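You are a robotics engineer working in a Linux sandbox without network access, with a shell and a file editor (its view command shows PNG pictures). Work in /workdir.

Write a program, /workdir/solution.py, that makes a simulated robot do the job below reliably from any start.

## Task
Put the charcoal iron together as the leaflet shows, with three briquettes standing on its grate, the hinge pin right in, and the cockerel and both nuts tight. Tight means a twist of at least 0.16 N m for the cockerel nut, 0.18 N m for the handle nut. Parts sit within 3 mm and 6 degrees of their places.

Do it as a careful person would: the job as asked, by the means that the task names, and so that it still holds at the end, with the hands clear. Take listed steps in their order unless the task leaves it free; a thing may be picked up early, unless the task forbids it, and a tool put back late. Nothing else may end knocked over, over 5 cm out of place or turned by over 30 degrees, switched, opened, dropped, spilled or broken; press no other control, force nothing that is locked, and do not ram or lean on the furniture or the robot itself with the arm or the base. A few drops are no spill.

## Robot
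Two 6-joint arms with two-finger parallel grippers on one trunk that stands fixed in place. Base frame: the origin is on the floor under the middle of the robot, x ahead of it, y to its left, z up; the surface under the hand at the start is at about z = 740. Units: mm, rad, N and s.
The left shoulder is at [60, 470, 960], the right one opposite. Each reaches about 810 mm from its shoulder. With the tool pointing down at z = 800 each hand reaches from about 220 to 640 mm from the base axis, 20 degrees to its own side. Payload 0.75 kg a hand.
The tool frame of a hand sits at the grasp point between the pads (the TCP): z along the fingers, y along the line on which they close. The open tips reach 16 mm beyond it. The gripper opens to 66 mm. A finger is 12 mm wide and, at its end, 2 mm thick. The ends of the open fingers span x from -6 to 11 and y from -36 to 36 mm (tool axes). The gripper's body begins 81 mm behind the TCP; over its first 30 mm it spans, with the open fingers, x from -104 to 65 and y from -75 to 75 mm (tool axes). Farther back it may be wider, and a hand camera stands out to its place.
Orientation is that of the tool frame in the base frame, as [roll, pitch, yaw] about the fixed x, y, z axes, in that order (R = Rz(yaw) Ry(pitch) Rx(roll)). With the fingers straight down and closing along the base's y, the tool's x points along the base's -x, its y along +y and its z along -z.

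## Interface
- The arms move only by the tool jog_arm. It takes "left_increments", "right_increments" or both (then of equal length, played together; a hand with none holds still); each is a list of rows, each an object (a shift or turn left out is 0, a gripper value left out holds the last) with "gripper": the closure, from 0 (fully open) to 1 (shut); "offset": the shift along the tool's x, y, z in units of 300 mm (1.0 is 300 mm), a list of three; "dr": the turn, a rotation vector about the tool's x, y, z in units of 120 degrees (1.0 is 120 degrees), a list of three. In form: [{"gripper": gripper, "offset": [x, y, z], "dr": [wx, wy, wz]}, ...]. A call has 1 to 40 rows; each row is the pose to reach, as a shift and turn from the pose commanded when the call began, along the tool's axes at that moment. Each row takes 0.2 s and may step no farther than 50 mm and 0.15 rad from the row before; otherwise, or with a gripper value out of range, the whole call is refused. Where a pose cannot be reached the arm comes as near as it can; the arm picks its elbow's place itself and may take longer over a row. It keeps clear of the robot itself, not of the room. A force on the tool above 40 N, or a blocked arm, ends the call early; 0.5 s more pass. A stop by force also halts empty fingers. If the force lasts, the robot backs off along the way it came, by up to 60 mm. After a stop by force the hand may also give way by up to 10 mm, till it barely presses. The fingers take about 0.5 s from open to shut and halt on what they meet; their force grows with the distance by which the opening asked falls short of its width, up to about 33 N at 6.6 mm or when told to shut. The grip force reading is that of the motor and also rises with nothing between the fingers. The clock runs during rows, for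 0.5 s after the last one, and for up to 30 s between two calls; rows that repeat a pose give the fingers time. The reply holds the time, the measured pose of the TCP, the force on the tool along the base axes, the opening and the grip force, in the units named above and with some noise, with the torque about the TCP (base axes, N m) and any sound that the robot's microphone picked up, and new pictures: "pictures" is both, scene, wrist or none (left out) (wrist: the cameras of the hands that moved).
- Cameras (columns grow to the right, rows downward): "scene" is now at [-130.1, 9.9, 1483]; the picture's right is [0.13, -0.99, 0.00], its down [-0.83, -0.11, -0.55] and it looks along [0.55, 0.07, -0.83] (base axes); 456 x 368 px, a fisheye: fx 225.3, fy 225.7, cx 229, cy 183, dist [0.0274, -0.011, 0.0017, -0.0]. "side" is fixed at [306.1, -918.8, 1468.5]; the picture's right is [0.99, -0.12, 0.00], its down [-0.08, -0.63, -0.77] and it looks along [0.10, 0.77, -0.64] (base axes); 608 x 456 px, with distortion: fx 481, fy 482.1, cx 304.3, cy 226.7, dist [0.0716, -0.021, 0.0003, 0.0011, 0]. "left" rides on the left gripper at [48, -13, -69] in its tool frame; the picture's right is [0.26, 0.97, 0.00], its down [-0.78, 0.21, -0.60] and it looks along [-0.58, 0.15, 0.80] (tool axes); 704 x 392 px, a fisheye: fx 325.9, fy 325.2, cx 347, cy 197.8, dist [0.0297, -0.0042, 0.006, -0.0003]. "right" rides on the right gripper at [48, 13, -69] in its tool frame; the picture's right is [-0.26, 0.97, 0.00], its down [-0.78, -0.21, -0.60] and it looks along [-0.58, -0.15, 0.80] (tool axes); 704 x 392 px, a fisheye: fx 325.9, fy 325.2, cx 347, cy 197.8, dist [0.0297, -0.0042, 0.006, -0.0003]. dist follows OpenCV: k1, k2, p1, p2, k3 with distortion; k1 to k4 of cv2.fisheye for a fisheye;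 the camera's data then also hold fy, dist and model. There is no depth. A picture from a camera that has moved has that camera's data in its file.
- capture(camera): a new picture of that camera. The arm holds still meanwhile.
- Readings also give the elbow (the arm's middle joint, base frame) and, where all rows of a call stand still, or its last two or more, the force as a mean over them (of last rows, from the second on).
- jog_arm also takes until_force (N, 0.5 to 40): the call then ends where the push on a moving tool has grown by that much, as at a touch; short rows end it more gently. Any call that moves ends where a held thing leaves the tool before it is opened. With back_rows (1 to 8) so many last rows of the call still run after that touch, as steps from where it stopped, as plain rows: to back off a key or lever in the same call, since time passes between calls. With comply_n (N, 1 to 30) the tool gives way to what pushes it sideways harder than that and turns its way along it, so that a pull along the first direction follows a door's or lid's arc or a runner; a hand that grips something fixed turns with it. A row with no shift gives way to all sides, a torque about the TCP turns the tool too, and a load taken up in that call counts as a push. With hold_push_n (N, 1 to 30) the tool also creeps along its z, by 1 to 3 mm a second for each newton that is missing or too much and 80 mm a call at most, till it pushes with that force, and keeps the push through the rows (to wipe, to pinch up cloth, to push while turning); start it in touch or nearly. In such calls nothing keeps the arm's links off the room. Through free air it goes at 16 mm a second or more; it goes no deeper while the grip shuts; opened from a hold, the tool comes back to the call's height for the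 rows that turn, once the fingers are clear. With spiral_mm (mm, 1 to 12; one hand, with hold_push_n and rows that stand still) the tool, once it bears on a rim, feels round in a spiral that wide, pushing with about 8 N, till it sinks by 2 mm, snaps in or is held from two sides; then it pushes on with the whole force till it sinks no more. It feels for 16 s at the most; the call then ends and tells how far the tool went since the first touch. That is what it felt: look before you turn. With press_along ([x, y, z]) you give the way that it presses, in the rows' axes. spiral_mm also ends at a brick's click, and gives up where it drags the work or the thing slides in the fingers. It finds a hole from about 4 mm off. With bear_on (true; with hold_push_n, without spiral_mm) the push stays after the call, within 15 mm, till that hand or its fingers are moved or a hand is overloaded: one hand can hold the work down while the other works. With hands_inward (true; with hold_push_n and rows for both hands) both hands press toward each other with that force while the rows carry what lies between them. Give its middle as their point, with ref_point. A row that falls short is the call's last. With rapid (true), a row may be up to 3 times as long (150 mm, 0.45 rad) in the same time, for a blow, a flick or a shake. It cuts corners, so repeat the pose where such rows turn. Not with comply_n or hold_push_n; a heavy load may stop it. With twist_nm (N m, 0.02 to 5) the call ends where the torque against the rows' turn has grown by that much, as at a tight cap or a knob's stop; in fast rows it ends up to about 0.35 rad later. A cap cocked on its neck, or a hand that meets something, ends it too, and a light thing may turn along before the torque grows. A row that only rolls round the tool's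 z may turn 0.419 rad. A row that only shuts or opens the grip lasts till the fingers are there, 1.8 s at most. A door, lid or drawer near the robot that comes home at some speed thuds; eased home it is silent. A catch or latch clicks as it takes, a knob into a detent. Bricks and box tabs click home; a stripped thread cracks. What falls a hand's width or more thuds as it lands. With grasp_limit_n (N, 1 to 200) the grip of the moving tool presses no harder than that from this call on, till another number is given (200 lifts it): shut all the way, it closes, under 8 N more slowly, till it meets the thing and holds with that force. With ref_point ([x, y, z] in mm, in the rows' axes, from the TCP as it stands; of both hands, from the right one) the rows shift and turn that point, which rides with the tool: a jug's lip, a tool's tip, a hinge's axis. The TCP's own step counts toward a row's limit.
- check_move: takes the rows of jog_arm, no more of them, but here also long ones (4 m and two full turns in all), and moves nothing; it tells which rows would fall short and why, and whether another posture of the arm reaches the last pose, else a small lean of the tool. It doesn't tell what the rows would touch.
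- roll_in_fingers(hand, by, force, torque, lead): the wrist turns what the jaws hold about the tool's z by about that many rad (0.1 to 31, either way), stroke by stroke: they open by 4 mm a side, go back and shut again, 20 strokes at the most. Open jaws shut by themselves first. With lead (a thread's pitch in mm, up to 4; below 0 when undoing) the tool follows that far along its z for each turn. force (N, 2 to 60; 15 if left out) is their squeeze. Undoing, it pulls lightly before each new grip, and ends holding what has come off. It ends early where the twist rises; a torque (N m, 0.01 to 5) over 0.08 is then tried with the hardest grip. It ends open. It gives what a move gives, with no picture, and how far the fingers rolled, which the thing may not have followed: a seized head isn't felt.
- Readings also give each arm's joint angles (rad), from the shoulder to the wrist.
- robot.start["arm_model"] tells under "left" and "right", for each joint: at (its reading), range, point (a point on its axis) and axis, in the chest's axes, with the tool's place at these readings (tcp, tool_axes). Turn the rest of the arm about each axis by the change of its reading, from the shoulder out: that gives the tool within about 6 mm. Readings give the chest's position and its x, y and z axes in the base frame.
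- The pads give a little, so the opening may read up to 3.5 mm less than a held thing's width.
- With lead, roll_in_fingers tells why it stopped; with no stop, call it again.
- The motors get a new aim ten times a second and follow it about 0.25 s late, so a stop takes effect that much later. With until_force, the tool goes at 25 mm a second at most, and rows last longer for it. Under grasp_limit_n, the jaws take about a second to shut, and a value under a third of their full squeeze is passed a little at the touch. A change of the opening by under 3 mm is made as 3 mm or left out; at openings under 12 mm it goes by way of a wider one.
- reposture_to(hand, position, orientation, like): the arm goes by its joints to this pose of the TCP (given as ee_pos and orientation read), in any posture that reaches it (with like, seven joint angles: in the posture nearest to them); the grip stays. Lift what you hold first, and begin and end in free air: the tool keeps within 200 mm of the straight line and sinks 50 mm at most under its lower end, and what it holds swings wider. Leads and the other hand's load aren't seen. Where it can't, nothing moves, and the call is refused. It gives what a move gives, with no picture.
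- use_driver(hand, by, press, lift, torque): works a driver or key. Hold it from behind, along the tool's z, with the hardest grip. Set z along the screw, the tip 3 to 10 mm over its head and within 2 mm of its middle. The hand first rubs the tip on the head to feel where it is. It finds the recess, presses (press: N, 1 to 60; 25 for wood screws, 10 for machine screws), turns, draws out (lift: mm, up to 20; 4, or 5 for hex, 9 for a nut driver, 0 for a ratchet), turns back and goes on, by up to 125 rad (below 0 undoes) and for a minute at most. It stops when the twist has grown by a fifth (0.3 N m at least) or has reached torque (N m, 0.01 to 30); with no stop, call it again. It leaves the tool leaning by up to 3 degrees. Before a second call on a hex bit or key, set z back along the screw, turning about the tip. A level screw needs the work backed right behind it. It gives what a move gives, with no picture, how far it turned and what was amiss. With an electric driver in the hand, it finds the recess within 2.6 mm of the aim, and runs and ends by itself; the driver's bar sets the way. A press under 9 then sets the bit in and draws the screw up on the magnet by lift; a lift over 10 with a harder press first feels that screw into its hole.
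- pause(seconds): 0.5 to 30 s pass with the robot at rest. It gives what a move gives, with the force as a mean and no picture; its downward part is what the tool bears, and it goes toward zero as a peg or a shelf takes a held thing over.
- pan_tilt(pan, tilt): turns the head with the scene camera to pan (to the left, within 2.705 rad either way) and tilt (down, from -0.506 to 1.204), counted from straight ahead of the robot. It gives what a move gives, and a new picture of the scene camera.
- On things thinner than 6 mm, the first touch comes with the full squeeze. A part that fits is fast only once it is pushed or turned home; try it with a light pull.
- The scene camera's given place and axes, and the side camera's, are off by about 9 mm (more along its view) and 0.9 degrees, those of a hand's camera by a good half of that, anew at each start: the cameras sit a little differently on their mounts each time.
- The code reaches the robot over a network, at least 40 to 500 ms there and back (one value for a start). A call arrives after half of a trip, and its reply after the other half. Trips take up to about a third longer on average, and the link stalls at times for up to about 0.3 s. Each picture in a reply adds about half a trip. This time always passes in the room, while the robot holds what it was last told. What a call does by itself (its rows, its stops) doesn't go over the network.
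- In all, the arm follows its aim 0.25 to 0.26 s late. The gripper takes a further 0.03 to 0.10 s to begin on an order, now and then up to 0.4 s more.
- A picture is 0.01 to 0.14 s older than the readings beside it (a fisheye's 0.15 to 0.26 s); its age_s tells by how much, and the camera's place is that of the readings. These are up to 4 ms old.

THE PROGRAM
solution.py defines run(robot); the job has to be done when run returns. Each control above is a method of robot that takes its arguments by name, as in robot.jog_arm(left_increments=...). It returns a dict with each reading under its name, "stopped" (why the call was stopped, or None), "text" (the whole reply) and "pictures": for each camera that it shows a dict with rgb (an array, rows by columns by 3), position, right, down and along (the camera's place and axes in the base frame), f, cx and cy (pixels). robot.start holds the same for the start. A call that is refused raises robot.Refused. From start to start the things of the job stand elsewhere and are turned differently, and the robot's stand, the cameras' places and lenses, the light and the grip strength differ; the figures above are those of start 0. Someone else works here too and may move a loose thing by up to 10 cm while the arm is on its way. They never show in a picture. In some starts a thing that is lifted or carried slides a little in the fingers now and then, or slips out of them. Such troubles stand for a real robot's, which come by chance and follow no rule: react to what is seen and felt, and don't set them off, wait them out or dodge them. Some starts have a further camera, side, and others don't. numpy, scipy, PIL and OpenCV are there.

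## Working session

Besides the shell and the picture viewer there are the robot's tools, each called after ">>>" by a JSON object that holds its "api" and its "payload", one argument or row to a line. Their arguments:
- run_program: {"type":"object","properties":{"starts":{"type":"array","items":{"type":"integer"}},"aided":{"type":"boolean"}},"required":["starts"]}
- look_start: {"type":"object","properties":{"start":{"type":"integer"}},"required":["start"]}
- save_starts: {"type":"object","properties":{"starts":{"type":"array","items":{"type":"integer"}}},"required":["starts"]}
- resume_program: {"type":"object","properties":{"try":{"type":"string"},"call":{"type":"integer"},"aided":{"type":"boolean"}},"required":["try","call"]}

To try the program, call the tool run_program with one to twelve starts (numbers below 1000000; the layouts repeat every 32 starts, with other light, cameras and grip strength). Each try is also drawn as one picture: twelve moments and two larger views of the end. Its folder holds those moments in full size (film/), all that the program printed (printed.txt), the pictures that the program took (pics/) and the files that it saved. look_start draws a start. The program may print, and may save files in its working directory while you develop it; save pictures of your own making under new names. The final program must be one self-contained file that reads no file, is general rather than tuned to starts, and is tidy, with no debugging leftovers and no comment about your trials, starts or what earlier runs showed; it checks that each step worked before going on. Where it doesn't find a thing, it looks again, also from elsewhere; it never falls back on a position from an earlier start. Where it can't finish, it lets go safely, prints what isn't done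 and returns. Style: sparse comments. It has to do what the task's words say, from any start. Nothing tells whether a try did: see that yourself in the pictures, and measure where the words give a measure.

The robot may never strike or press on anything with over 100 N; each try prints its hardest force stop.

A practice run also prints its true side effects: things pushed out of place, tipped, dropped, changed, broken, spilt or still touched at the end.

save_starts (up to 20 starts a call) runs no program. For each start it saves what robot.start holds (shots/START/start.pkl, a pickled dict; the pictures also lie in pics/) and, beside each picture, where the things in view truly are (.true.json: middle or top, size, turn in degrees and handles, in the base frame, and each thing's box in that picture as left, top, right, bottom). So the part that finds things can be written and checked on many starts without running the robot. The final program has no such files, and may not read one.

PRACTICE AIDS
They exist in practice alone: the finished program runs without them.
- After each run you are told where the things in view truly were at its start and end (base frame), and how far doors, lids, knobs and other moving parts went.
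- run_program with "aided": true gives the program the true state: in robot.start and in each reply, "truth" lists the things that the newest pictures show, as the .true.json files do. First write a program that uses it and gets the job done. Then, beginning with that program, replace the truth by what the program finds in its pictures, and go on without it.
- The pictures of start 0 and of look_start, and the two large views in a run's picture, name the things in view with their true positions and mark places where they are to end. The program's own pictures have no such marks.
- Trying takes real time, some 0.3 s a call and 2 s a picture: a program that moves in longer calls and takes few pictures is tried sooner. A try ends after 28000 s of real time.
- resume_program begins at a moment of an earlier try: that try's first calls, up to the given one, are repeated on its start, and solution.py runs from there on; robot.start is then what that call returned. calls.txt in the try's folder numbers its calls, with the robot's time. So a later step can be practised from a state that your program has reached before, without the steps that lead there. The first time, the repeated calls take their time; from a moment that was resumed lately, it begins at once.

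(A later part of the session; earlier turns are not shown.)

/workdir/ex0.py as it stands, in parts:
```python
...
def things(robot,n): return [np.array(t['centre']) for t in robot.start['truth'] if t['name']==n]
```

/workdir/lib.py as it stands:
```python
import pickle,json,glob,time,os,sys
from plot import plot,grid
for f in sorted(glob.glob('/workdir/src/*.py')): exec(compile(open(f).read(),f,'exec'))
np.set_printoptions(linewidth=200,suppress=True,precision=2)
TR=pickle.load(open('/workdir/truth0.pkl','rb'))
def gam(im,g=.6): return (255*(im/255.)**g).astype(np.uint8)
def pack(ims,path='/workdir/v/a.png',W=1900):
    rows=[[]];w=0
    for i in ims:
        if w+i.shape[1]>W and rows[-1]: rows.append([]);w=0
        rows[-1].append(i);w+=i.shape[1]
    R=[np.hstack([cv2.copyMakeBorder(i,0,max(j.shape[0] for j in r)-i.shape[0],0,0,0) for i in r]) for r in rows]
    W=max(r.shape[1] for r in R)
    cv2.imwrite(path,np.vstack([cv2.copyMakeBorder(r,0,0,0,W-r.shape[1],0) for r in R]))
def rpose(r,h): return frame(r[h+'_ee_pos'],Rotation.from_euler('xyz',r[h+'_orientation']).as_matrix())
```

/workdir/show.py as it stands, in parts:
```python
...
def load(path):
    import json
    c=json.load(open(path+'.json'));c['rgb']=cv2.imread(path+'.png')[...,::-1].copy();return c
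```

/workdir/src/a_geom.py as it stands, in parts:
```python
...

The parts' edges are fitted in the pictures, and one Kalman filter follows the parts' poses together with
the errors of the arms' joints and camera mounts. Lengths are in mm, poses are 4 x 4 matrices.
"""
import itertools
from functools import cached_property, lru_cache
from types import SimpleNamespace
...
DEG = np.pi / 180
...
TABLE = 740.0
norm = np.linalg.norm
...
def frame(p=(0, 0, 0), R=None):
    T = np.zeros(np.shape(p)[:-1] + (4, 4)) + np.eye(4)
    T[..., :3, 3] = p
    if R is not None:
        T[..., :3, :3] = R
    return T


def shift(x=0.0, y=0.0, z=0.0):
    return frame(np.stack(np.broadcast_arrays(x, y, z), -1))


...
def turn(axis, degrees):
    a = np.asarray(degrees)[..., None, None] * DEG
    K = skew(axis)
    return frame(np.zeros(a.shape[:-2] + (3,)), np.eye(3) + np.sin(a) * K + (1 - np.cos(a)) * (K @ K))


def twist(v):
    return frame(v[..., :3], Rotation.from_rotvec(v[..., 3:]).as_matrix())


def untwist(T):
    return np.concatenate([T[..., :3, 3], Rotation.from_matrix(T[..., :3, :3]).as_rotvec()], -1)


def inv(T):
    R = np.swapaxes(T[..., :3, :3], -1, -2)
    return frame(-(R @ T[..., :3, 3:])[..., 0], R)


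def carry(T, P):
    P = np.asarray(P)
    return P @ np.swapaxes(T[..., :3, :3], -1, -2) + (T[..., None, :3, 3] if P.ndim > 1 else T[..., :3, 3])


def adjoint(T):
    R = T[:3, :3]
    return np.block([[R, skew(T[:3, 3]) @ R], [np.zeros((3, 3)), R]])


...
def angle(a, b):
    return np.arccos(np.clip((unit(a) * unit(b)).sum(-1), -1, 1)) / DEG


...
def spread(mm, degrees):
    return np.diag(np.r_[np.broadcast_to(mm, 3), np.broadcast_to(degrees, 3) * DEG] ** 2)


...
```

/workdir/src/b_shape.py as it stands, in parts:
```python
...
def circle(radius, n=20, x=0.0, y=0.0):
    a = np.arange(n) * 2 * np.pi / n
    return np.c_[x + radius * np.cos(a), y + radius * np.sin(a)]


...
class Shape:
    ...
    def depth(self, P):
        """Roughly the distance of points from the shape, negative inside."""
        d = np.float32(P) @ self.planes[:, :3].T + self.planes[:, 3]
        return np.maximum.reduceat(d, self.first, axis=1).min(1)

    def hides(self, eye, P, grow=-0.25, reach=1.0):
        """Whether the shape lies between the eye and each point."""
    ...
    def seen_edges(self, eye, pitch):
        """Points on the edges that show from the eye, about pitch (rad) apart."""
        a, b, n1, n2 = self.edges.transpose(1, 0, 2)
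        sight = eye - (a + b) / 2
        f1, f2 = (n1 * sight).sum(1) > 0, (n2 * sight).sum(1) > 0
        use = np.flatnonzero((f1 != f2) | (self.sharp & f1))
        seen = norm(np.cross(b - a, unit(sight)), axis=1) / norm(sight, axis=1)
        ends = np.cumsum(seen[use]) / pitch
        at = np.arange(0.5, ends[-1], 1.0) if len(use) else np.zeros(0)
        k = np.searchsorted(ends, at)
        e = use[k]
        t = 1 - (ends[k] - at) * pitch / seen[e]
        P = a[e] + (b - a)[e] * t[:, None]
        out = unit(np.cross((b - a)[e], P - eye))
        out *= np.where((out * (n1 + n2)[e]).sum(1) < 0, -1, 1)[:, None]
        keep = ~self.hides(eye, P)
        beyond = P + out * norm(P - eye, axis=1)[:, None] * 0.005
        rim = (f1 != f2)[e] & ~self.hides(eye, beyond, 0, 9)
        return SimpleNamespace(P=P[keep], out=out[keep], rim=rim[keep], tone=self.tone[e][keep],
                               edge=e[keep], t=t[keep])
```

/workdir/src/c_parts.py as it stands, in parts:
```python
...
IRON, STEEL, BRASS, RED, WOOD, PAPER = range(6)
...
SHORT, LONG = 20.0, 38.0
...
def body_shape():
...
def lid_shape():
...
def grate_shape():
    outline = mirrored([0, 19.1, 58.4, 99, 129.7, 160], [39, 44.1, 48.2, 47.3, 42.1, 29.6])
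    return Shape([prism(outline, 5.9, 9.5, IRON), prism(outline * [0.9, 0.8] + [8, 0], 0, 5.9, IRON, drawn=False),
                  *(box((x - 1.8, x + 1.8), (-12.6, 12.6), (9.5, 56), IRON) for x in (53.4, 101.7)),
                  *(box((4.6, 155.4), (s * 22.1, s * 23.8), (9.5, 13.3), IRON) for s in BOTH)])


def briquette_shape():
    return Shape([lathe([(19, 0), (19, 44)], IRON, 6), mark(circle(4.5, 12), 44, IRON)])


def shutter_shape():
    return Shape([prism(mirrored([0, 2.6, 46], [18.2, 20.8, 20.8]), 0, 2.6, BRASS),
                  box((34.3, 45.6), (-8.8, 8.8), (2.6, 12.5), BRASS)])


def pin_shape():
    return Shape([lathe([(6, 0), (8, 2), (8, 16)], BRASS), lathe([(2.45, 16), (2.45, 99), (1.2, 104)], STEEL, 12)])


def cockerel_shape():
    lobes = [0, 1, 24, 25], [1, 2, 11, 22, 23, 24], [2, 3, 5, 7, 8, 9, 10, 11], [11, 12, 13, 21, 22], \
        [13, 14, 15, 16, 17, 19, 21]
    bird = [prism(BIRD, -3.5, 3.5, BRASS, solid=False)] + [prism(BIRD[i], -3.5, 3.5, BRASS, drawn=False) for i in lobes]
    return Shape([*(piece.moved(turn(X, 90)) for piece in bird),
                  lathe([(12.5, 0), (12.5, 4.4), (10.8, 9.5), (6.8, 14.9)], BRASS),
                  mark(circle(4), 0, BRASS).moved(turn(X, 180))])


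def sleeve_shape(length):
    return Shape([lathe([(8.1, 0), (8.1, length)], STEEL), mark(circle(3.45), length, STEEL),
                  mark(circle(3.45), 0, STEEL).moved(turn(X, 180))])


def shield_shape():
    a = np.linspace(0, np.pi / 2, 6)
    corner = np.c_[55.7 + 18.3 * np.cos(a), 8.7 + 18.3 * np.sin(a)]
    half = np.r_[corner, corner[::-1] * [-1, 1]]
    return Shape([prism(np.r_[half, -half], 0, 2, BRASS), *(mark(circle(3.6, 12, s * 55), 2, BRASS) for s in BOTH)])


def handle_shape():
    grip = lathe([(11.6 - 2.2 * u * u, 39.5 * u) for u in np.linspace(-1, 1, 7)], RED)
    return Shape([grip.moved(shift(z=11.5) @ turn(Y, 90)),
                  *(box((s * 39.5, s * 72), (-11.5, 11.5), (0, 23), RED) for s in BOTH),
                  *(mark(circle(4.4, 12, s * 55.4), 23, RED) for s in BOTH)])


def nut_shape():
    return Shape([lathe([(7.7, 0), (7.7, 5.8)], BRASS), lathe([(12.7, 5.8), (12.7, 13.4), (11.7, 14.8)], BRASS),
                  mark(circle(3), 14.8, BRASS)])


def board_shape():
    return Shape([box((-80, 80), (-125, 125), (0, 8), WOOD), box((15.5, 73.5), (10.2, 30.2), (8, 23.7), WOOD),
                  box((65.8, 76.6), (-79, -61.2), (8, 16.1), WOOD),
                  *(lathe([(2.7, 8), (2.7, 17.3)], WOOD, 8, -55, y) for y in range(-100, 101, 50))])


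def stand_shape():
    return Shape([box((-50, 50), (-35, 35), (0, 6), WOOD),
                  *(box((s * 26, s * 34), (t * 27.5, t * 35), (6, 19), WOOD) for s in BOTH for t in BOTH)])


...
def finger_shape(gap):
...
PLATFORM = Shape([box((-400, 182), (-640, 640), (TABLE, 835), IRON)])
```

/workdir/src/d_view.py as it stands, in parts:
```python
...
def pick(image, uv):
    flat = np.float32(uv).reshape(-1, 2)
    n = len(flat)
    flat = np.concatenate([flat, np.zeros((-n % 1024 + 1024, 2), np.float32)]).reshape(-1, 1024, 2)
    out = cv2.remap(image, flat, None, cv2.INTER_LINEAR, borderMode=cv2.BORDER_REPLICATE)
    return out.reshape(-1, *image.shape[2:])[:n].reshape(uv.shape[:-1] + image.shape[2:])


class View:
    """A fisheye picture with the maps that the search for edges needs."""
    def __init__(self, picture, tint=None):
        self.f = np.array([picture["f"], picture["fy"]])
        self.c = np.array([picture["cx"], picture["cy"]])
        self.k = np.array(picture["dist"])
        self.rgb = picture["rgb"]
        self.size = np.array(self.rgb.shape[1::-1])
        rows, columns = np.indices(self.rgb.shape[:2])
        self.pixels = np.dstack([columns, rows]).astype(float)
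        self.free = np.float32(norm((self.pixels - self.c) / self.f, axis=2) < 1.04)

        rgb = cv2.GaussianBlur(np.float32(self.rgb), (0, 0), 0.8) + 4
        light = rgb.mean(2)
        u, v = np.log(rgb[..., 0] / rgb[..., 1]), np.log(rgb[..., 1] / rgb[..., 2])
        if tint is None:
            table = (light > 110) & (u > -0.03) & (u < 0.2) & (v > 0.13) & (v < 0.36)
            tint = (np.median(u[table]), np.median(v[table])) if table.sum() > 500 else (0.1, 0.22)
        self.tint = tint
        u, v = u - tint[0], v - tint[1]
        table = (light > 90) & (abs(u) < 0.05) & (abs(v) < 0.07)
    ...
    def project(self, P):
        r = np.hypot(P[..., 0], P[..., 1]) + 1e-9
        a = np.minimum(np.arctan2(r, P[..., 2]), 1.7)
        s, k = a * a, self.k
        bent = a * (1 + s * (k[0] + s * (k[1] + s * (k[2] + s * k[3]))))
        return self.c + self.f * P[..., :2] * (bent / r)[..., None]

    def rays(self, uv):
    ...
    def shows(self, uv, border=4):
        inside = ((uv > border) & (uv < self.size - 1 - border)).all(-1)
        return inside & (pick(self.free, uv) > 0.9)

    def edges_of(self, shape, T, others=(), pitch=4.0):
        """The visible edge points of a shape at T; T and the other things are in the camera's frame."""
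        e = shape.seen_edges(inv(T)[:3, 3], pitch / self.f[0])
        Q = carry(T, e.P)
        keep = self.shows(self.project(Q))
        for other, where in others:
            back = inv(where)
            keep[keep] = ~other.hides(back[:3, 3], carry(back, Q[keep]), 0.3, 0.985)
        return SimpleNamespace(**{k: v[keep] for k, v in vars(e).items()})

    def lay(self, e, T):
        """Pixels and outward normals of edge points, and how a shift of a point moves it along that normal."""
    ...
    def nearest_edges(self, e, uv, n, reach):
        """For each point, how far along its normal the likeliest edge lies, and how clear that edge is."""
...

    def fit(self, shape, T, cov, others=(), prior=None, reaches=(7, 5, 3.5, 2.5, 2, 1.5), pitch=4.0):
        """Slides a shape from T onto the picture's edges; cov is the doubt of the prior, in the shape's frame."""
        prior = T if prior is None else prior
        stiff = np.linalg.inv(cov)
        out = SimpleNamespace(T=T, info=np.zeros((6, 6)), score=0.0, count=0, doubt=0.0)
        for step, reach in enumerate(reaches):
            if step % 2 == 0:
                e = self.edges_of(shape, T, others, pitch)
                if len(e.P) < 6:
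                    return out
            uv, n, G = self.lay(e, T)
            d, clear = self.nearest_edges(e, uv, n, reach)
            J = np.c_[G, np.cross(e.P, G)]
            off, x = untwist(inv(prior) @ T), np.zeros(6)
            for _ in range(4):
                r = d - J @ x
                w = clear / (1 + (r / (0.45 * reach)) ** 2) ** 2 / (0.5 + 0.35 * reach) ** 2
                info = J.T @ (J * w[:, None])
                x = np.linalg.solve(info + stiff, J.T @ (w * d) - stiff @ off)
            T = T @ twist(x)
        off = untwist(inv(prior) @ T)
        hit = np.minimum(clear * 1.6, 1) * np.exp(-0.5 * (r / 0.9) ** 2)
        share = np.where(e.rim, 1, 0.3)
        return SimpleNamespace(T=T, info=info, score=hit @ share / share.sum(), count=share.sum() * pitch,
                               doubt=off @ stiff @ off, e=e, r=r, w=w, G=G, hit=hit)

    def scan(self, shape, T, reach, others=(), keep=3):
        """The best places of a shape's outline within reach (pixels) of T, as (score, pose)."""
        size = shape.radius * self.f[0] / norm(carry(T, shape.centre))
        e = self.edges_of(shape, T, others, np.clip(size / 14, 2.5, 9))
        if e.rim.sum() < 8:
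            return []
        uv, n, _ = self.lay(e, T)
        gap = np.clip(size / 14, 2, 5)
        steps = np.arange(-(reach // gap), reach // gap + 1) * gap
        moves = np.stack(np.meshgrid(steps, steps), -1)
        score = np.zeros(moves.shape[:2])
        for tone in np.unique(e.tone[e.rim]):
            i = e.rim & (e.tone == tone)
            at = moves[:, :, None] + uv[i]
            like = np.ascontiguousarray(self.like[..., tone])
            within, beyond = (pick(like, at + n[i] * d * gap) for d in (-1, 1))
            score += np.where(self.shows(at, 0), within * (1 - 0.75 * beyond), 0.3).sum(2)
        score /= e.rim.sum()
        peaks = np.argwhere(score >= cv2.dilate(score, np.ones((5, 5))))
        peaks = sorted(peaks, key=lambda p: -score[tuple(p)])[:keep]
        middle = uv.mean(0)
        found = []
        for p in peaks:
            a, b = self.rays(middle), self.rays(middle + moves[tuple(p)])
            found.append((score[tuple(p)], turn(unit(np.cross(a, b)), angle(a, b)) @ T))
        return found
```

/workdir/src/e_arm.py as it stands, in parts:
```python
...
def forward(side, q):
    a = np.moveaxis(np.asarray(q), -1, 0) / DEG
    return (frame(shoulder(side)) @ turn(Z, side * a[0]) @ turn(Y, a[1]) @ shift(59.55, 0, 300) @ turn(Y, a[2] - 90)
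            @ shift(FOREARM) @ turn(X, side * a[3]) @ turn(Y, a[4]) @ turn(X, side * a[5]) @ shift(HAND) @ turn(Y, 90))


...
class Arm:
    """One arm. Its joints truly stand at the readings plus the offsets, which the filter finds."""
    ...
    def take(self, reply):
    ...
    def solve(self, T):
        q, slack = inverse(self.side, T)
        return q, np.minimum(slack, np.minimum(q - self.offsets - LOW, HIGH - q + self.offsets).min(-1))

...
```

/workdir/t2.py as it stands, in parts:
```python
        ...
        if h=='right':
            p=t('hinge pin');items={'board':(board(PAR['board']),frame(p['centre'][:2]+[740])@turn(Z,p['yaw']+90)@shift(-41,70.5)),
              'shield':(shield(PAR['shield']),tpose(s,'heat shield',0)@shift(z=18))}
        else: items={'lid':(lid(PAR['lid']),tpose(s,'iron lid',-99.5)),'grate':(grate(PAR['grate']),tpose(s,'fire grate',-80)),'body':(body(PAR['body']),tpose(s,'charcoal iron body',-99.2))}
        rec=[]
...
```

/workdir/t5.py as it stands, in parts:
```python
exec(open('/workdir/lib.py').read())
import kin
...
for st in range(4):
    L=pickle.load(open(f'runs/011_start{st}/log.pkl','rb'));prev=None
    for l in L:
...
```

View /workdir/v/a.png

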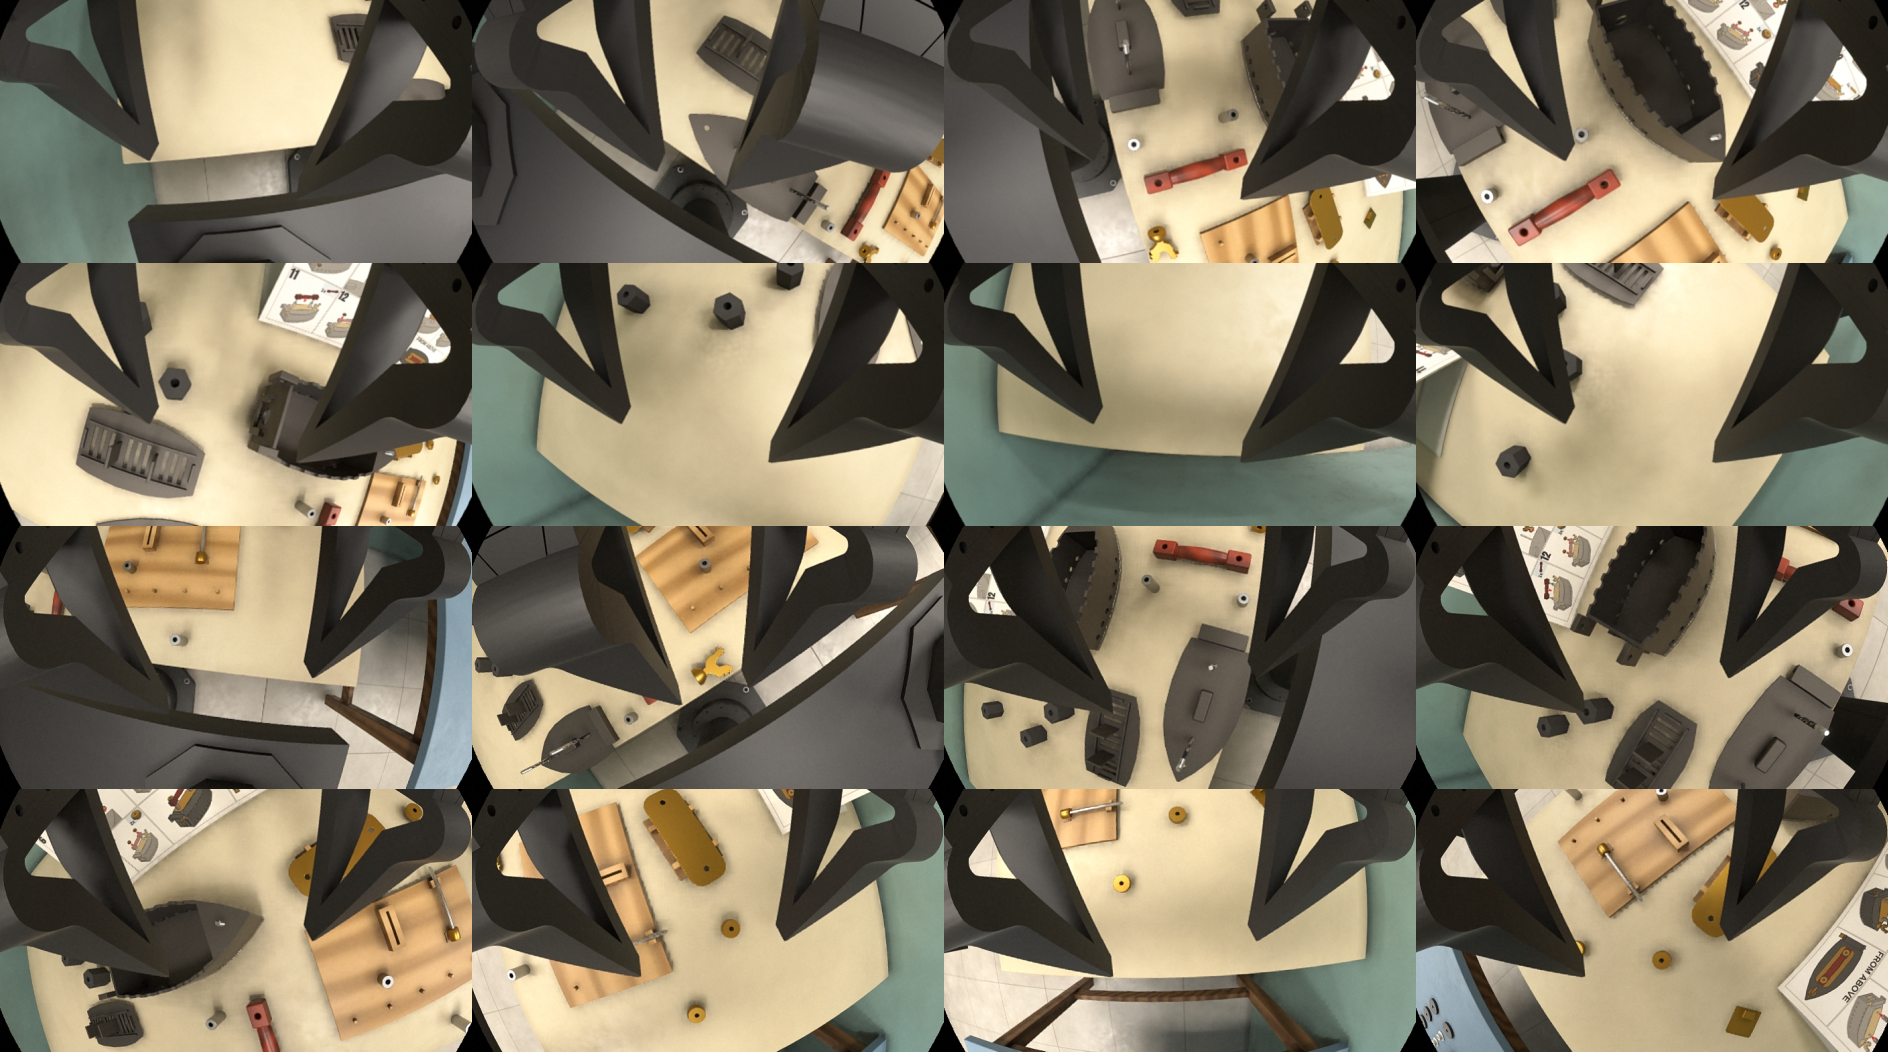

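```bash
cd /workdir && cat > src/f_world.py <<'E'


# What is known of the things on the table

class Kind:
    """A sort of part: how it looks, how it can lie, which turns leave it the same, and how it can be held."""

    def __init__(self, name, shape, tone, rests, count=1, same=(), grips=(), squeeze=200):
        self.name, self.shape, self.tone, self.count, self.squeeze = name, shape, tone, count, squeeze
        self.middle = frame(shape.centre)
        self.same = np.array([self.middle @ S @ inv(self.middle) for S in same] or [np.eye(4)])
        self.grips = [g for group in grips for g in group]
        self.rests = []
        for R, period in rests:
            T = frame(R=R[:3, :3]) @ inv(self.middle)
            self.rests.append((shift(z=R[2, 3] - carry(T, shape.corners)[:, 2].min()) @ T, period))


class Thing:
    """A part at a pose in the frame of its parent, which is an arm, another thing or, as None, the robot."""

    def __init__(self, kind, local, slot):
        self.kind, self.shape, self.local, self.slot = kind, kind.shape, local, slot
        self.parent, self.fitted, self.misses = None, False, 0

    @property
    def pose(self):
        return self.local if self.parent is None else self.parent.pose @ self.local

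    @property
    def centre(self):
        return carry(self.pose, self.shape.centre)

    def doubt(self, mm, degrees):
        """A covariance in the thing's frame, given about its centre and along the robot's axes."""
        A = adjoint(inv(self.pose) @ frame(self.centre))
        return A @ spread(mm, degrees) @ A.T


class World:
    def __init__(self, robot):
        self.arms = Arm(robot, "left", 0), Arm(robot, "right", 12)
        self.things, self.tints = [], {}
        self.P = np.zeros((24 + 6 * 24,) * 2)
        for arm in self.arms:
            self.P[arm.slot, arm.slot] = np.diag((np.array([1, 1, 1, 3, 3, 3]) * DEG) ** 2)
            self.P[arm.mount_slot, arm.mount_slot] = spread((3, 3, 5.5), 0.3)

    def all(self, kind):
        return [t for t in self.things if t.kind is kind]

    def add(self, kind, pose, mm, degrees):
        taken = {t.slot.start for t in self.things}
        first = next(i for i in range(24, len(self.P), 6) if i not in taken)
        thing = Thing(kind, pose, slice(first, first + 6))
        self.things.append(thing)
        self.put(thing, None, pose, mm, degrees)
        return thing

    def put(self, thing, parent, local, mm, degrees):
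        thing.parent, thing.local = parent, local
        self.P[thing.slot] = self.P[:, thing.slot] = 0
        self.loosen(thing, mm, degrees)

    def loosen(self, thing, mm, degrees):
        self.P[thing.slot, thing.slot] += thing.doubt(mm, degrees)

    def hand_over(self, thing, parent):
        """Ties a thing to another parent where it is."""
        J, local = self.jacobian(thing), thing.pose
        if parent is not None:
            local = inv(parent.pose) @ local
            J = J - adjoint(inv(local)) @ self.jacobian(parent)
        A = np.eye(len(self.P))
        A[thing.slot] = J
        self.P = A @ self.P @ A.T
        thing.parent, thing.local = parent, local

    def jacobian(self, item, read=None):
        J = np.zeros((6, len(self.P)))
        if isinstance(item, Arm):
            J[:, item.slot] = item.jacobian((item.read if read is None else read) + item.offsets)
        elif item is not None:
            J = adjoint(inv(item.local)) @ self.jacobian(item.parent)
            J[:, item.slot] += np.eye(6)
        return J

    def correct(self, J, error, noise):
        gain = np.linalg.solve(J @ self.P @ J.T + noise, J @ self.P).T
        x = gain @ error
        self.P = self.P - gain @ (J @ self.P)
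        self.P = (self.P + self.P.T) / 2
        for arm in self.arms:
            arm.offsets, arm.mount = arm.offsets + x[arm.slot], arm.mount @ twist(x[arm.mount_slot])
        for thing in self.things:
            thing.local = thing.local @ twist(x[thing.slot])

    def remember(self):
        return self.P.copy(), [(a, a.offsets, a.mount) for a in self.arms], [(t, t.local) for t in self.things]

    def restore(self, memory):
        self.P, self.things = memory[0].copy(), [t for t, _ in memory[2]]
        for arm, offsets, mount in memory[1]:
            arm.offsets, arm.mount = offsets, mount
        for thing, local in memory[2]:
            thing.local = local

    # Seeing

    def camera(self, view):
        return forward(view.arm.side, view.read + view.arm.offsets) @ view.arm.mount

    def open_view(self, arm):
        """Prepares the newest picture of a hand, in which its own fingers tell where the camera sits."""
        view = View(arm.reply["pictures"][arm.name], self.tints.get(arm.name))
        self.tints[arm.name] = view.tint
        view.arm, view.read, view.seen = arm, arm.read, {}
        view.fingers = finger_shape(round(max(arm.gap, 0), 1))
        if arm.held is None and arm.gap > 20:
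            J = np.zeros((6, len(self.P)))
            J[:, arm.mount_slot] = -adjoint(arm.mount)
            fit = view.seek(view.fingers, inv(arm.mount), J @ self.P @ J.T + spread(0.3, 0.05), pitch=8)
            if fit.score > 0.4 and fit.doubt < 25:
                self.correct(J, fit.error, fit.noise + spread(0.2, 0.3))
        view.whole = copy.copy(view)
        view.free = view.free * ~view.covered([(view.fingers, inv(arm.mount))], 0.9)
        return view

    def match(self, view, thing, mm=0.8, degrees=0.8, use=True):
        """Fits a thing in a picture, and learns from the fit if it is a good one."""
        back = inv(self.camera(view))
        T = back @ thing.pose
        others = [(t.shape, back @ t.pose) for t in self.things if t is not thing]
        others = [(s, U) for s, U in others if overlap(s, U, thing.shape, T)]
        lens = view
        if thing.parent is view.arm:
            lens, others = view.whole, others + [(view.fingers, inv(view.arm.mount))]
        J = adjoint(inv(view.arm.mount)) @ self.jacobian(view.arm, view.read)
        J[:, view.arm.mount_slot] += np.eye(6)
        J = self.jacobian(thing) - adjoint(inv(T)) @ J
        S = J @ self.P @ J.T
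        fit = lens.seek(thing.shape, T, S + thing.doubt(mm, degrees), others)
        fit.good = fit.score > 0.33 and fit.share > 0.15 and fit.count > 25 and fit.doubt < 20
        if fit.good and use:
            noise = fit.noise + thing.doubt(0.15 + 0.0005 * norm(T[:3, 3]), 0.1 + 6 / thing.shape.radius)
            if fit.error @ np.linalg.solve(S + noise, fit.error) > 25:
                self.loosen(thing, 2 * mm, 2 * degrees)
            self.correct(J, fit.error, noise)
            view.seen[thing] = fit
        return fit

    def ground(self, kind, xy):
        """The height of what a thing at xy lies on, and whether it surely lies flat there."""
        for board in self.all(BOARD) if kind.shape.radius < 80 else ():
            beyond = (abs(carry(inv(board.pose), np.r_[xy, TABLE])[:2]) - [80, 125]).max()
            if beyond < kind.shape.radius:
                return TABLE + 8 * (beyond < 0), False
        return TABLE, kind not in (PIN, SHIELD, COCKEREL)

    def clues(self, views, tone, height):
        """Places on the table where the pictures agree on a colour that no known thing explains."""
        x, y = np.meshgrid(np.arange(225, 830, 3.0), np.arange(-670, 670, 3.0))
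        P = np.dstack([x, y, np.full(x.shape, TABLE + height)])
        like, weight = np.zeros(x.shape), np.full(x.shape, 0.02)
        for view in views:
            Q = carry(inv(self.camera(view)), P)
            uv = view.project(Q)
            w = view.shows(uv) * pick(view.unexplained, uv) * (300 / norm(Q, axis=2)) ** 3
            like += w * pick(np.ascontiguousarray(view.like[..., tone]), uv)
            weight += w
        patch = np.uint8(like / weight > 0.45)
        patch = cv2.morphologyEx(patch, cv2.MORPH_CLOSE, np.ones((3, 3)))
        width = cv2.GaussianBlur(6 * cv2.distanceTransform(patch, cv2.DIST_L2, 3), (0, 0), 1.5)
        found = []
        for i in sorted(map(tuple, np.argwhere((width >= cv2.dilate(width, np.ones((9, 9)))) & (width > 3))),
                        key=lambda i: -width[i]):
            if all(norm(P[i] - p) > 0.7 * w for p, w in found):
                found.append((P[i], width[i]))
        return found

    def guesses(self, kinds, point, views):
        """Poses of these kinds near a point that suit the picture with the best look at it, best first."""
        def clearness(view):
            Q = carry(inv(self.camera(view)), point + np.c_[circle(0.7 * size, 12), np.zeros(12)])
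            return view.shows(view.project(Q)).mean() ** 2 / norm(Q[0]) ** 2

        size = max(kind.shape.radius for kind in kinds)
        found = []
        for view in sorted(views, key=clearness, reverse=True)[:2]:
            camera = self.camera(view)
            back = inv(camera)
            unsure = np.sqrt(np.trace(self.P[view.arm.slot, view.arm.slot]))
            for kind in kinds:
                radius = kind.shape.radius
                reach = view.f[0] * ((0.5 * radius + 6) / norm(point - camera[:3, 3]) + min(unsure, 0.06))
                best = []
                for rest, period in kind.rests:
                    for yaw in np.arange(0, period, 10 if radius > 50 else 15):
                        T = shift(*point[:2], self.ground(kind, point[:2])[0]) @ turn(Z, yaw) @ rest
                        best += [(*hit, T) for hit in view.scan(kind.shape, back @ T, reach, keep=1)]
                for score, U, T in sorted(best, key=lambda b: -b[0])[:3]:
                    centre = carry(T, kind.shape.centre)
                    ray = camera[:3, :3] @ carry(U, kind.shape.centre)
                    moved = camera[:3, 3] + ray * (centre[2] - camera[2, 3]) / ray[2] - centre
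                    found.append((score, kind, frame(moved) @ T, view))
        return sorted([f for f in found if f[0] > 0.3], key=lambda f: -f[0])

    def try_guess(self, kind, pose, first, views):
        """Adds a thing on trial and rates how well all the pictures bear it out."""
        flat = self.ground(kind, carry(pose, kind.shape.centre)[:2])[1]
        thing = self.add(kind, pose, (1, 1, 0.3 if flat else 3), (0.2, 0.2, 7) if flat else (4, 4, 8))
        camera = self.jacobian(first.arm, first.read)
        self.loosen(thing, (4 + np.sqrt(np.trace((camera @ self.P @ camera.T)[:3, :3]))) * np.array([1, 1, 0]), 0)
        fits = [self.match(first, thing)]
        if not fits[0].good:
            return thing, 0.0
        fits += [self.match(v, thing) for v in views if v is not first]
        weights = np.array([f.count * f.share for f in fits])
        return thing, weights @ [f.score for f in fits] / (weights.sum() + 0.35 * kind.shape.radius)

    def discover(self, kinds, views):
        """Looks in the pictures for those of these kinds that are still missing."""
        for view in views:
            back = inv(self.camera(view))
            known = [(t.shape, back @ t.pose) for t in self.things if t.kind is not BOARD]
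            view.unexplained = np.float32(~view.covered(known + [(PLATFORM, back)], 3))
        tone, size = kinds[0].tone, min(np.ptp(kind.shape.corners, axis=0).max() for kind in kinds)
        for point, width in self.clues(views, tone, 30 if tone == IRON else 12):
            missing = [kind for kind in kinds if len(self.all(kind)) < kind.count]
            if not missing or width < 0.08 * size or any(
                    t.shape.depth(carry(inv(t.pose), point[None] - [0, 0, 5]))[0] < 4 for t in self.things
                    if t.kind.tone == tone):
                continue
            before, best = self.remember(), (0.42, None, None)
            for _, kind, pose, view in self.guesses(missing, point, views)[:6]:
                thing, rating = self.try_guess(kind, pose, view, views)
                if DEBUG: print('   ', point, round(width), kind.name, round(_, 2), thing.centre, round(rating, 2))
                if rating > best[0]:
                    best = rating, thing, self.remember()
                self.restore(before)
            if best[1]:
                self.restore(best[2])
                best[1].rating = best[0]


def overlap(a, A, b, B):
    """Whether shape a at A can hide some of shape b at B from the origin."""
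    p, q = carry(A, a.centre), carry(B, b.centre)
    wide = np.arcsin(min(a.radius / norm(p), 1)) + np.arcsin(min(b.radius / norm(q), 1))
    return norm(p) - a.radius < norm(q) + b.radius and (angle(p, q) * DEG < wide or norm(p) < a.radius)
E
cat > src/g_kinds.py <<'E'


UPRIGHT = np.eye(4)
BODY = Kind("body", body_shape(), IRON, [(UPRIGHT, 360)])
COVER = Kind("lid", lid_shape(), IRON, [(UPRIGHT, 360)])
GRATE = Kind("grate", grate_shape(), IRON, [(UPRIGHT, 360)])
BRIQUETTE = Kind("briquette", briquette_shape(), IRON, [(UPRIGHT, 60), (turn(X, 90), 180)], 3)
SHUTTER = Kind("shutter", shutter_shape(), BRASS, [(UPRIGHT, 360)])
PIN = Kind("hinge pin", pin_shape(), BRASS, [(turn(Y, 90), 360)])
COCKEREL = Kind("cockerel", cockerel_shape(), BRASS, [(UPRIGHT, 360), (turn(X, 100), 360), (turn(X, -100), 360)])
SHORT_SLEEVE = Kind("short sleeve", sleeve_shape(SHORT), STEEL, [(UPRIGHT, 1), (turn(X, 90), 180)], 2)
LONG_SLEEVE = Kind("long sleeve", sleeve_shape(LONG), STEEL, [(UPRIGHT, 1), (turn(X, 90), 180)], 2)
SHIELD = Kind("shield", shield_shape(), BRASS, [(shift(z=18), 180), (UPRIGHT, 180)])
HANDLE = Kind("handle", handle_shape(), RED, [(UPRIGHT, 180)])
NUT = Kind("nut", nut_shape(), BRASS, [(UPRIGHT, 1)], 2)
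BOARD = Kind("board", board_shape(), WOOD, [(UPRIGHT, 360)])
STAND = Kind("stand", stand_shape(), WOOD, [(UPRIGHT, 180)])
FAMILIES = [[HANDLE], [BODY, COVER, GRATE], [BOARD], [SHIELD], [BRIQUETTE], [PIN, COCKEREL, SHUTTER, NUT],
            [SHORT_SLEEVE, LONG_SLEEVE]]
DEBUG = False
E
python3 - <<'E'
s=open('/workdir/src/a_geom.py').read()
s=s.replace("import itertools\nfrom functools import cached_property, lru_cache","import copy\nfrom functools import lru_cache")
open('/workdir/src/a_geom.py','w').write(s)
s=open('/workdir/src/d_view.py').read()
a=s.index('    def fit(self');b=s.index('    def scan(self')
s=s[:a]+'''    def covered(self, shapes, grow):
        """The pixels that shapes, posed in the camera's frame and grown by some mm, cover."""
        mask = np.zeros(len(self.coarse), bool)
        for shape, T in shapes:
            back = inv(T)
            mask |= shape.hides(back[:3, 3], carry(back, 2000 * self.coarse), grow)
        mask = np.float32(mask).reshape(self.size[1] // 4, -1)
        return cv2.resize(mask, tuple(self.size), interpolation=cv2.INTER_LINEAR) > 0.2

    def fit(self, shape, T, prior, cov, others, reaches, pitch):
        """Slides a shape from T onto the picture's edges; cov is the doubt of the prior, in the shape's frame."""
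        stiff = np.linalg.inv(cov)
        for step, reach in enumerate(reaches):
            if step % 2 == 0:
                e = self.edges_of(shape, T, others, pitch)
                if e.rim.sum() < 4:
                    return SimpleNamespace(T=T, score=0.0, count=0.0, share=0.0, doubt=0.0)
            uv, n, G = self.lay(e, T)
            d, clear = self.nearest_edges(e, uv, n, reach)
            J = np.c_[G, np.cross(e.P, G)]
            off, x = untwist(inv(prior) @ T), np.zeros(6)
            for _ in range(4):
                r = d - J @ x
                w = clear / (1 + (r / (0.45 * reach)) ** 2) ** 2 / (0.5 + 0.35 * reach) ** 2
                info = J.T @ (J * w[:, None])
                x = np.linalg.solve(info + stiff, J.T @ (w * d) - stiff @ off)
            T = T @ twist(x)
        off = untwist(inv(prior) @ T)
        hit = np.minimum(clear * 1.6, 1) * np.exp(-0.5 * (r / 0.9) ** 2)
        weight = np.where(e.rim, 1, 0.3)
        noise = np.linalg.inv(info + 1e-3 * stiff)
        return SimpleNamespace(T=T, score=hit @ weight / weight.sum(), count=weight.sum() * pitch, share=e.share[0],
                               doubt=off @ stiff @ off, error=noise @ (info + stiff) @ off, noise=noise)

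    def seek(self, shape, T, cov, others=(), pitch=None):
        """The best fit of a shape that is expected at T, searched for as widely as its covariance asks."""
        size = shape.radius * self.f[0] / norm(carry(T, shape.centre))
        pitch = pitch or np.clip(size / 18, 2, 6)
        e = self.edges_of(shape, T, others, 2 * pitch)
        if e.rim.sum() < 3:
            return SimpleNamespace(T=T, score=0.0, count=0.0, share=0.0, doubt=0.0)
        G = self.lay(e, T)[2]
        J = np.c_[G, np.cross(e.P, G)]
        reach = 2.5 * np.sqrt(np.percentile((J @ cov * J).sum(1), 80))
        starts = [T]
        if reach > max(6, min(size / 5, 12)):
            starts += [U for _, U in self.scan(shape, T, min(reach, 90), others, keep=2)]
        first = np.clip(reach, 3, np.clip(size / 5, 4, 16))
        reaches = np.geomspace(first, 1.6, 4 if first < 5 else 6 if first < 9 else 10)
        fits = [self.fit(shape, U, T, cov, others, reaches, pitch) for U in starts]
        return max(fits, key=lambda f: f.score * f.count / (f.count + size) - 0.004 * f.doubt)

'''+s[b:]
s=s.replace('''        return SimpleNamespace(**{k: v[keep] for k, v in vars(e).items()})''','''        e.share = np.full(len(keep), (keep & e.rim).sum() / (e.rim.sum() + 1e-9))
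        return SimpleNamespace(**{k: v[keep] for k, v in vars(e).items()})''')
s=s.replace('''        self.pixels = np.dstack([columns, rows]).astype(float)
        self.free = np.float32(norm((self.pixels - self.c) / self.f, axis=2) < 1.04)
''','''        pixels = np.dstack([columns, rows])
        self.free = np.float32(norm((pixels - self.c) / self.f, axis=2) < 1.04)
        self.coarse = self.rays(pixels[1::4, 1::4] + 0.5).reshape(-1, 3)
''')
s=s.replace('''        e = self.edges_of(shape, T, others, np.clip(size / 14, 2.5, 9))
        if e.rim.sum() < 8:
            return []
        uv, n, _ = self.lay(e, T)
''','''        e = shape.seen_edges(inv(T)[:3, 3], np.clip(size / 10, 2.5, 30) / self.f[0])
        if e.rim.sum() < 8:
            return []
        uv, n, _ = self.lay(e, T)
''').replace("def scan(self, shape, T, reach, others=(), keep=3):","def scan(self, shape, T, reach, keep):").replace("self.scan(shape, T, min(reach, 90), others, keep=2)","self.scan(shape, T, min(reach, 90), 2)")
open('/workdir/src/d_view.py','w').write(s)
s=open('/workdir/src/b_shape.py').read()
s=s.replace('''        return SimpleNamespace(P=P[keep], out=out[keep], rim=rim[keep], tone=self.tone[e][keep],
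                               edge=e[keep], t=t[keep])''','''        return SimpleNamespace(P=P[keep], out=out[keep], rim=rim[keep], tone=self.tone[e][keep])''')
open('/workdir/src/b_shape.py','w').write(s)
E
cat >> lib.py <<'E'
TN={'body':'charcoal iron body','lid':'iron lid','grate':'fire grate','briquette':'charcoal briquette','shutter':'air shutter','hinge pin':'hinge pin','cockerel':'cockerel nut','short sleeve':'short sleeve','long sleeve':'long sleeve','shield':'heat shield','handle':'wooden handle','nut':'handle nut'}
def draw(w,v,z=1.,things=None,g=.7):
    im=cv2.resize(gam(v.rgb,g)[...,::-1],None,fx=z,fy=z,interpolation=cv2.INTER_CUBIC);b=inv(w.camera(v))
    im=(im*(.6+.4*cv2.resize(v.free,im.shape[1::-1]))[...,None]).astype(np.uint8)
    for t in things or w.things:
        T=b@t.pose;e=(v.whole if t.parent is v.arm else v).edges_of(t.shape,T,[(o.shape,b@o.pose) for o in w.things if o is not t],pitch=3);uv=v.project(carry(T,e.P))
        for (x,y),r in zip((uv+.5)*z-.5,e.rim): cv2.circle(im,(int(x*16),int(y*16)),10,((0,0,255) if r else (0,255,0)) if t in v.seen else (255,0,0),-1,16,4)
    return im[::-1,::-1].copy()
def report(w,st):
    out=[]
    for k in [k for f in FAMILIES for k in f]:
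        if len(w.all(k))<k.count: out.append(f'MISSING {k.name}')
        for t in w.all(k):
            c=[np.array(x['centre']) for x in TR[st%32] if x['name']==TN.get(k.name)]
            if not c: continue
            d=min((t.centre-x for x in c),key=norm)
            out.append(f"{k.name[:5]}{getattr(t,'rating',0):.2f}"+(f' {np.round(d,0)}' if norm(d[:2])>2.5 or abs(d[2])>3 else ''))
    return ' '.join(out)
def survey_log(path):
    L=pickle.load(open(path,'rb'));w=World(SimpleNamespace(start=L[0]['reply']));V=[]
    for l in L:
        if l['tag']=='survey':
            a=w.arms[l['arm']=='right'];a.take(l['reply']);V.append(w.open_view(a))
    return w,V
E
cat > t6.py <<'E'
exec(open('/workdir/lib.py').read())
st=int(sys.argv[1]);DEBUG=len(sys.argv)>2
t0=time.time();w,V=survey_log(f'runs/011_start{st}/log.pkl');print('views',time.time()-t0,[untwist(a.mount)[:3] for a in w.arms])
for f in FAMILIES:
    w.discover(f,V);print([k.name for k in f],round(time.time()-t0,1))
print(report(w,st),[a.offsets/DEG for a in w.arms])
pack([draw(w,v,.67) for v in V])
E
python3 t6.py 0 d
```

```text
views 1.2360103130340576 [array([ 42.2 , -16.96, -67.38]), array([ 47.91,  12.74, -68.8 ])]
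    [ 381. -106.  752.] 21 handle 0.76 [ 333.47 -100.35  751.61] 0.69
    [ 381. -106.  752.] 21 handle 0.61 [ 333.59 -100.32  751.62] 0.68
    [ 381. -106.  752.] 21 handle 0.5 [334.63 -99.43 751.62] 0.68
    [ 381. -106.  752.] 21 handle 0.47 [ 334.11 -101.44  751.61] 0.68
    [ 381. -106.  752.] 21 handle 0.46 [343.33 -97.48 751.61] 0.67
    [ 381. -106.  752.] 21 handle 0.42 [ 333.6  -100.77  751.62] 0.69
['handle'] 3.1
    [522.  -7. 770.] 144 body 0.61 [508.08 -21.75 787.53] 0.59
    [522.  -7. 770.] 144 grate 0.59 [535.81  36.72 768.  ] 0.0
    [522.  -7. 770.] 144 grate 0.57 [535.87  36.71 768.  ] 0.0
    [522.  -7. 770.] 144 body 0.55 [508.12 -21.81 787.54] 0.59
    [522.  -7. 770.] 144 grate 0.55 [558.4  -53.88 768.  ] 0.0
    [522.  -7. 770.] 144 grate 0.55 [568.    -0.92 768.  ] 0.0
    [399. 224. 770.] 85 grate 0.73 [404.89 208.24 767.77] 0.53
    [399. 224. 770.] 85 grate 0.62 [403.59 208.43 768.03] 0.32
    [399. 224. 770.] 85 grate 0.61 [404.84 208.31 767.78] 0.53
    [399. 224. 770.] 85 lid 0.51 [391.32 257.93 791.15] 0.0
    [399. 224. 770.] 85 lid 0.48 [398.7  243.66 791.15] 0.0
    [399. 224. 770.] 85 lid 0.47 [402.49 227.29 791.15] 0.0
    [276. 128. 770.] 78 lid 0.6 [280.46 122.07 791.19] 0.61
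    [276. 128. 770.] 78 lid 0.49 [280.49 111.79 791.15] 0.0
    [276. 128. 770.] 78 lid 0.47 [278.77 133.35 791.15] 0.0
    [276. 128. 770.] 78 lid 0.39 [280.46 122.26 791.2 ] 0.61
    [276. 128. 770.] 78 lid 0.39 [314.21 170.02 791.15] 0.0
    [276. 128. 770.] 78 lid 0.37 [312.44 185.85 791.15] 0.0
['body', 'lid', 'grate'] 7.0
    [ 405. -283.  752.] 150 board 0.54 [ 402.54 -317.88  751.73] 0.64
    [ 405. -283.  752.] 150 board 0.52 [ 402.51 -317.88  751.77] 0.6
    [ 405. -283.  752.] 150 board 0.49 [ 402.53 -317.94  751.73] 0.64
    [ 405. -283.  752.] 150 board 0.49 [ 402.52 -317.94  751.75] 0.6
    [ 405. -283.  752.] 150 board 0.43 [ 357.25 -305.88  751.89] 0.21
    [ 405. -283.  752.] 150 board 0.4 [ 438.66 -303.67  751.85] 0.0
['board'] 8.7
    [ 552. -247.  752.] 53 shield 0.92 [ 555.87 -268.62  760.11] 0.62
    [ 552. -247.  752.] 53 shield 0.76 [ 571.35 -281.73  743.23] 0.26
    [ 552. -247.  752.] 53 shield 0.76 [ 558.61 -268.09  750.98] 0.5
    [ 552. -247.  752.] 53 shield 0.74 [ 571.33 -281.65  743.34] 0.27
    [ 552. -247.  752.] 53 shield 0.74 [ 555.84 -268.43  760.38] 0.6
    [ 552. -247.  752.] 53 shield 0.73 [ 555.61 -268.44  759.07] 0.71
['shield'] 9.6
    [ 705. -106.  770.] 36 briquette 0.5 [710.56 -94.79 756.47] 0.33
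    [ 705. -106.  770.] 36 briquette 0.49 [710.96 -92.5  756.43] 0.28
    [ 705. -106.  770.] 36 briquette 0.48 [723.11 -82.78 756.45] 0.0
    [ 705. -106.  770.] 36 briquette 0.45 [711.01 -95.78 756.45] 0.35
    [ 705. -106.  770.] 36 briquette 0.43 [ 717.72 -106.05  756.45] 0.2
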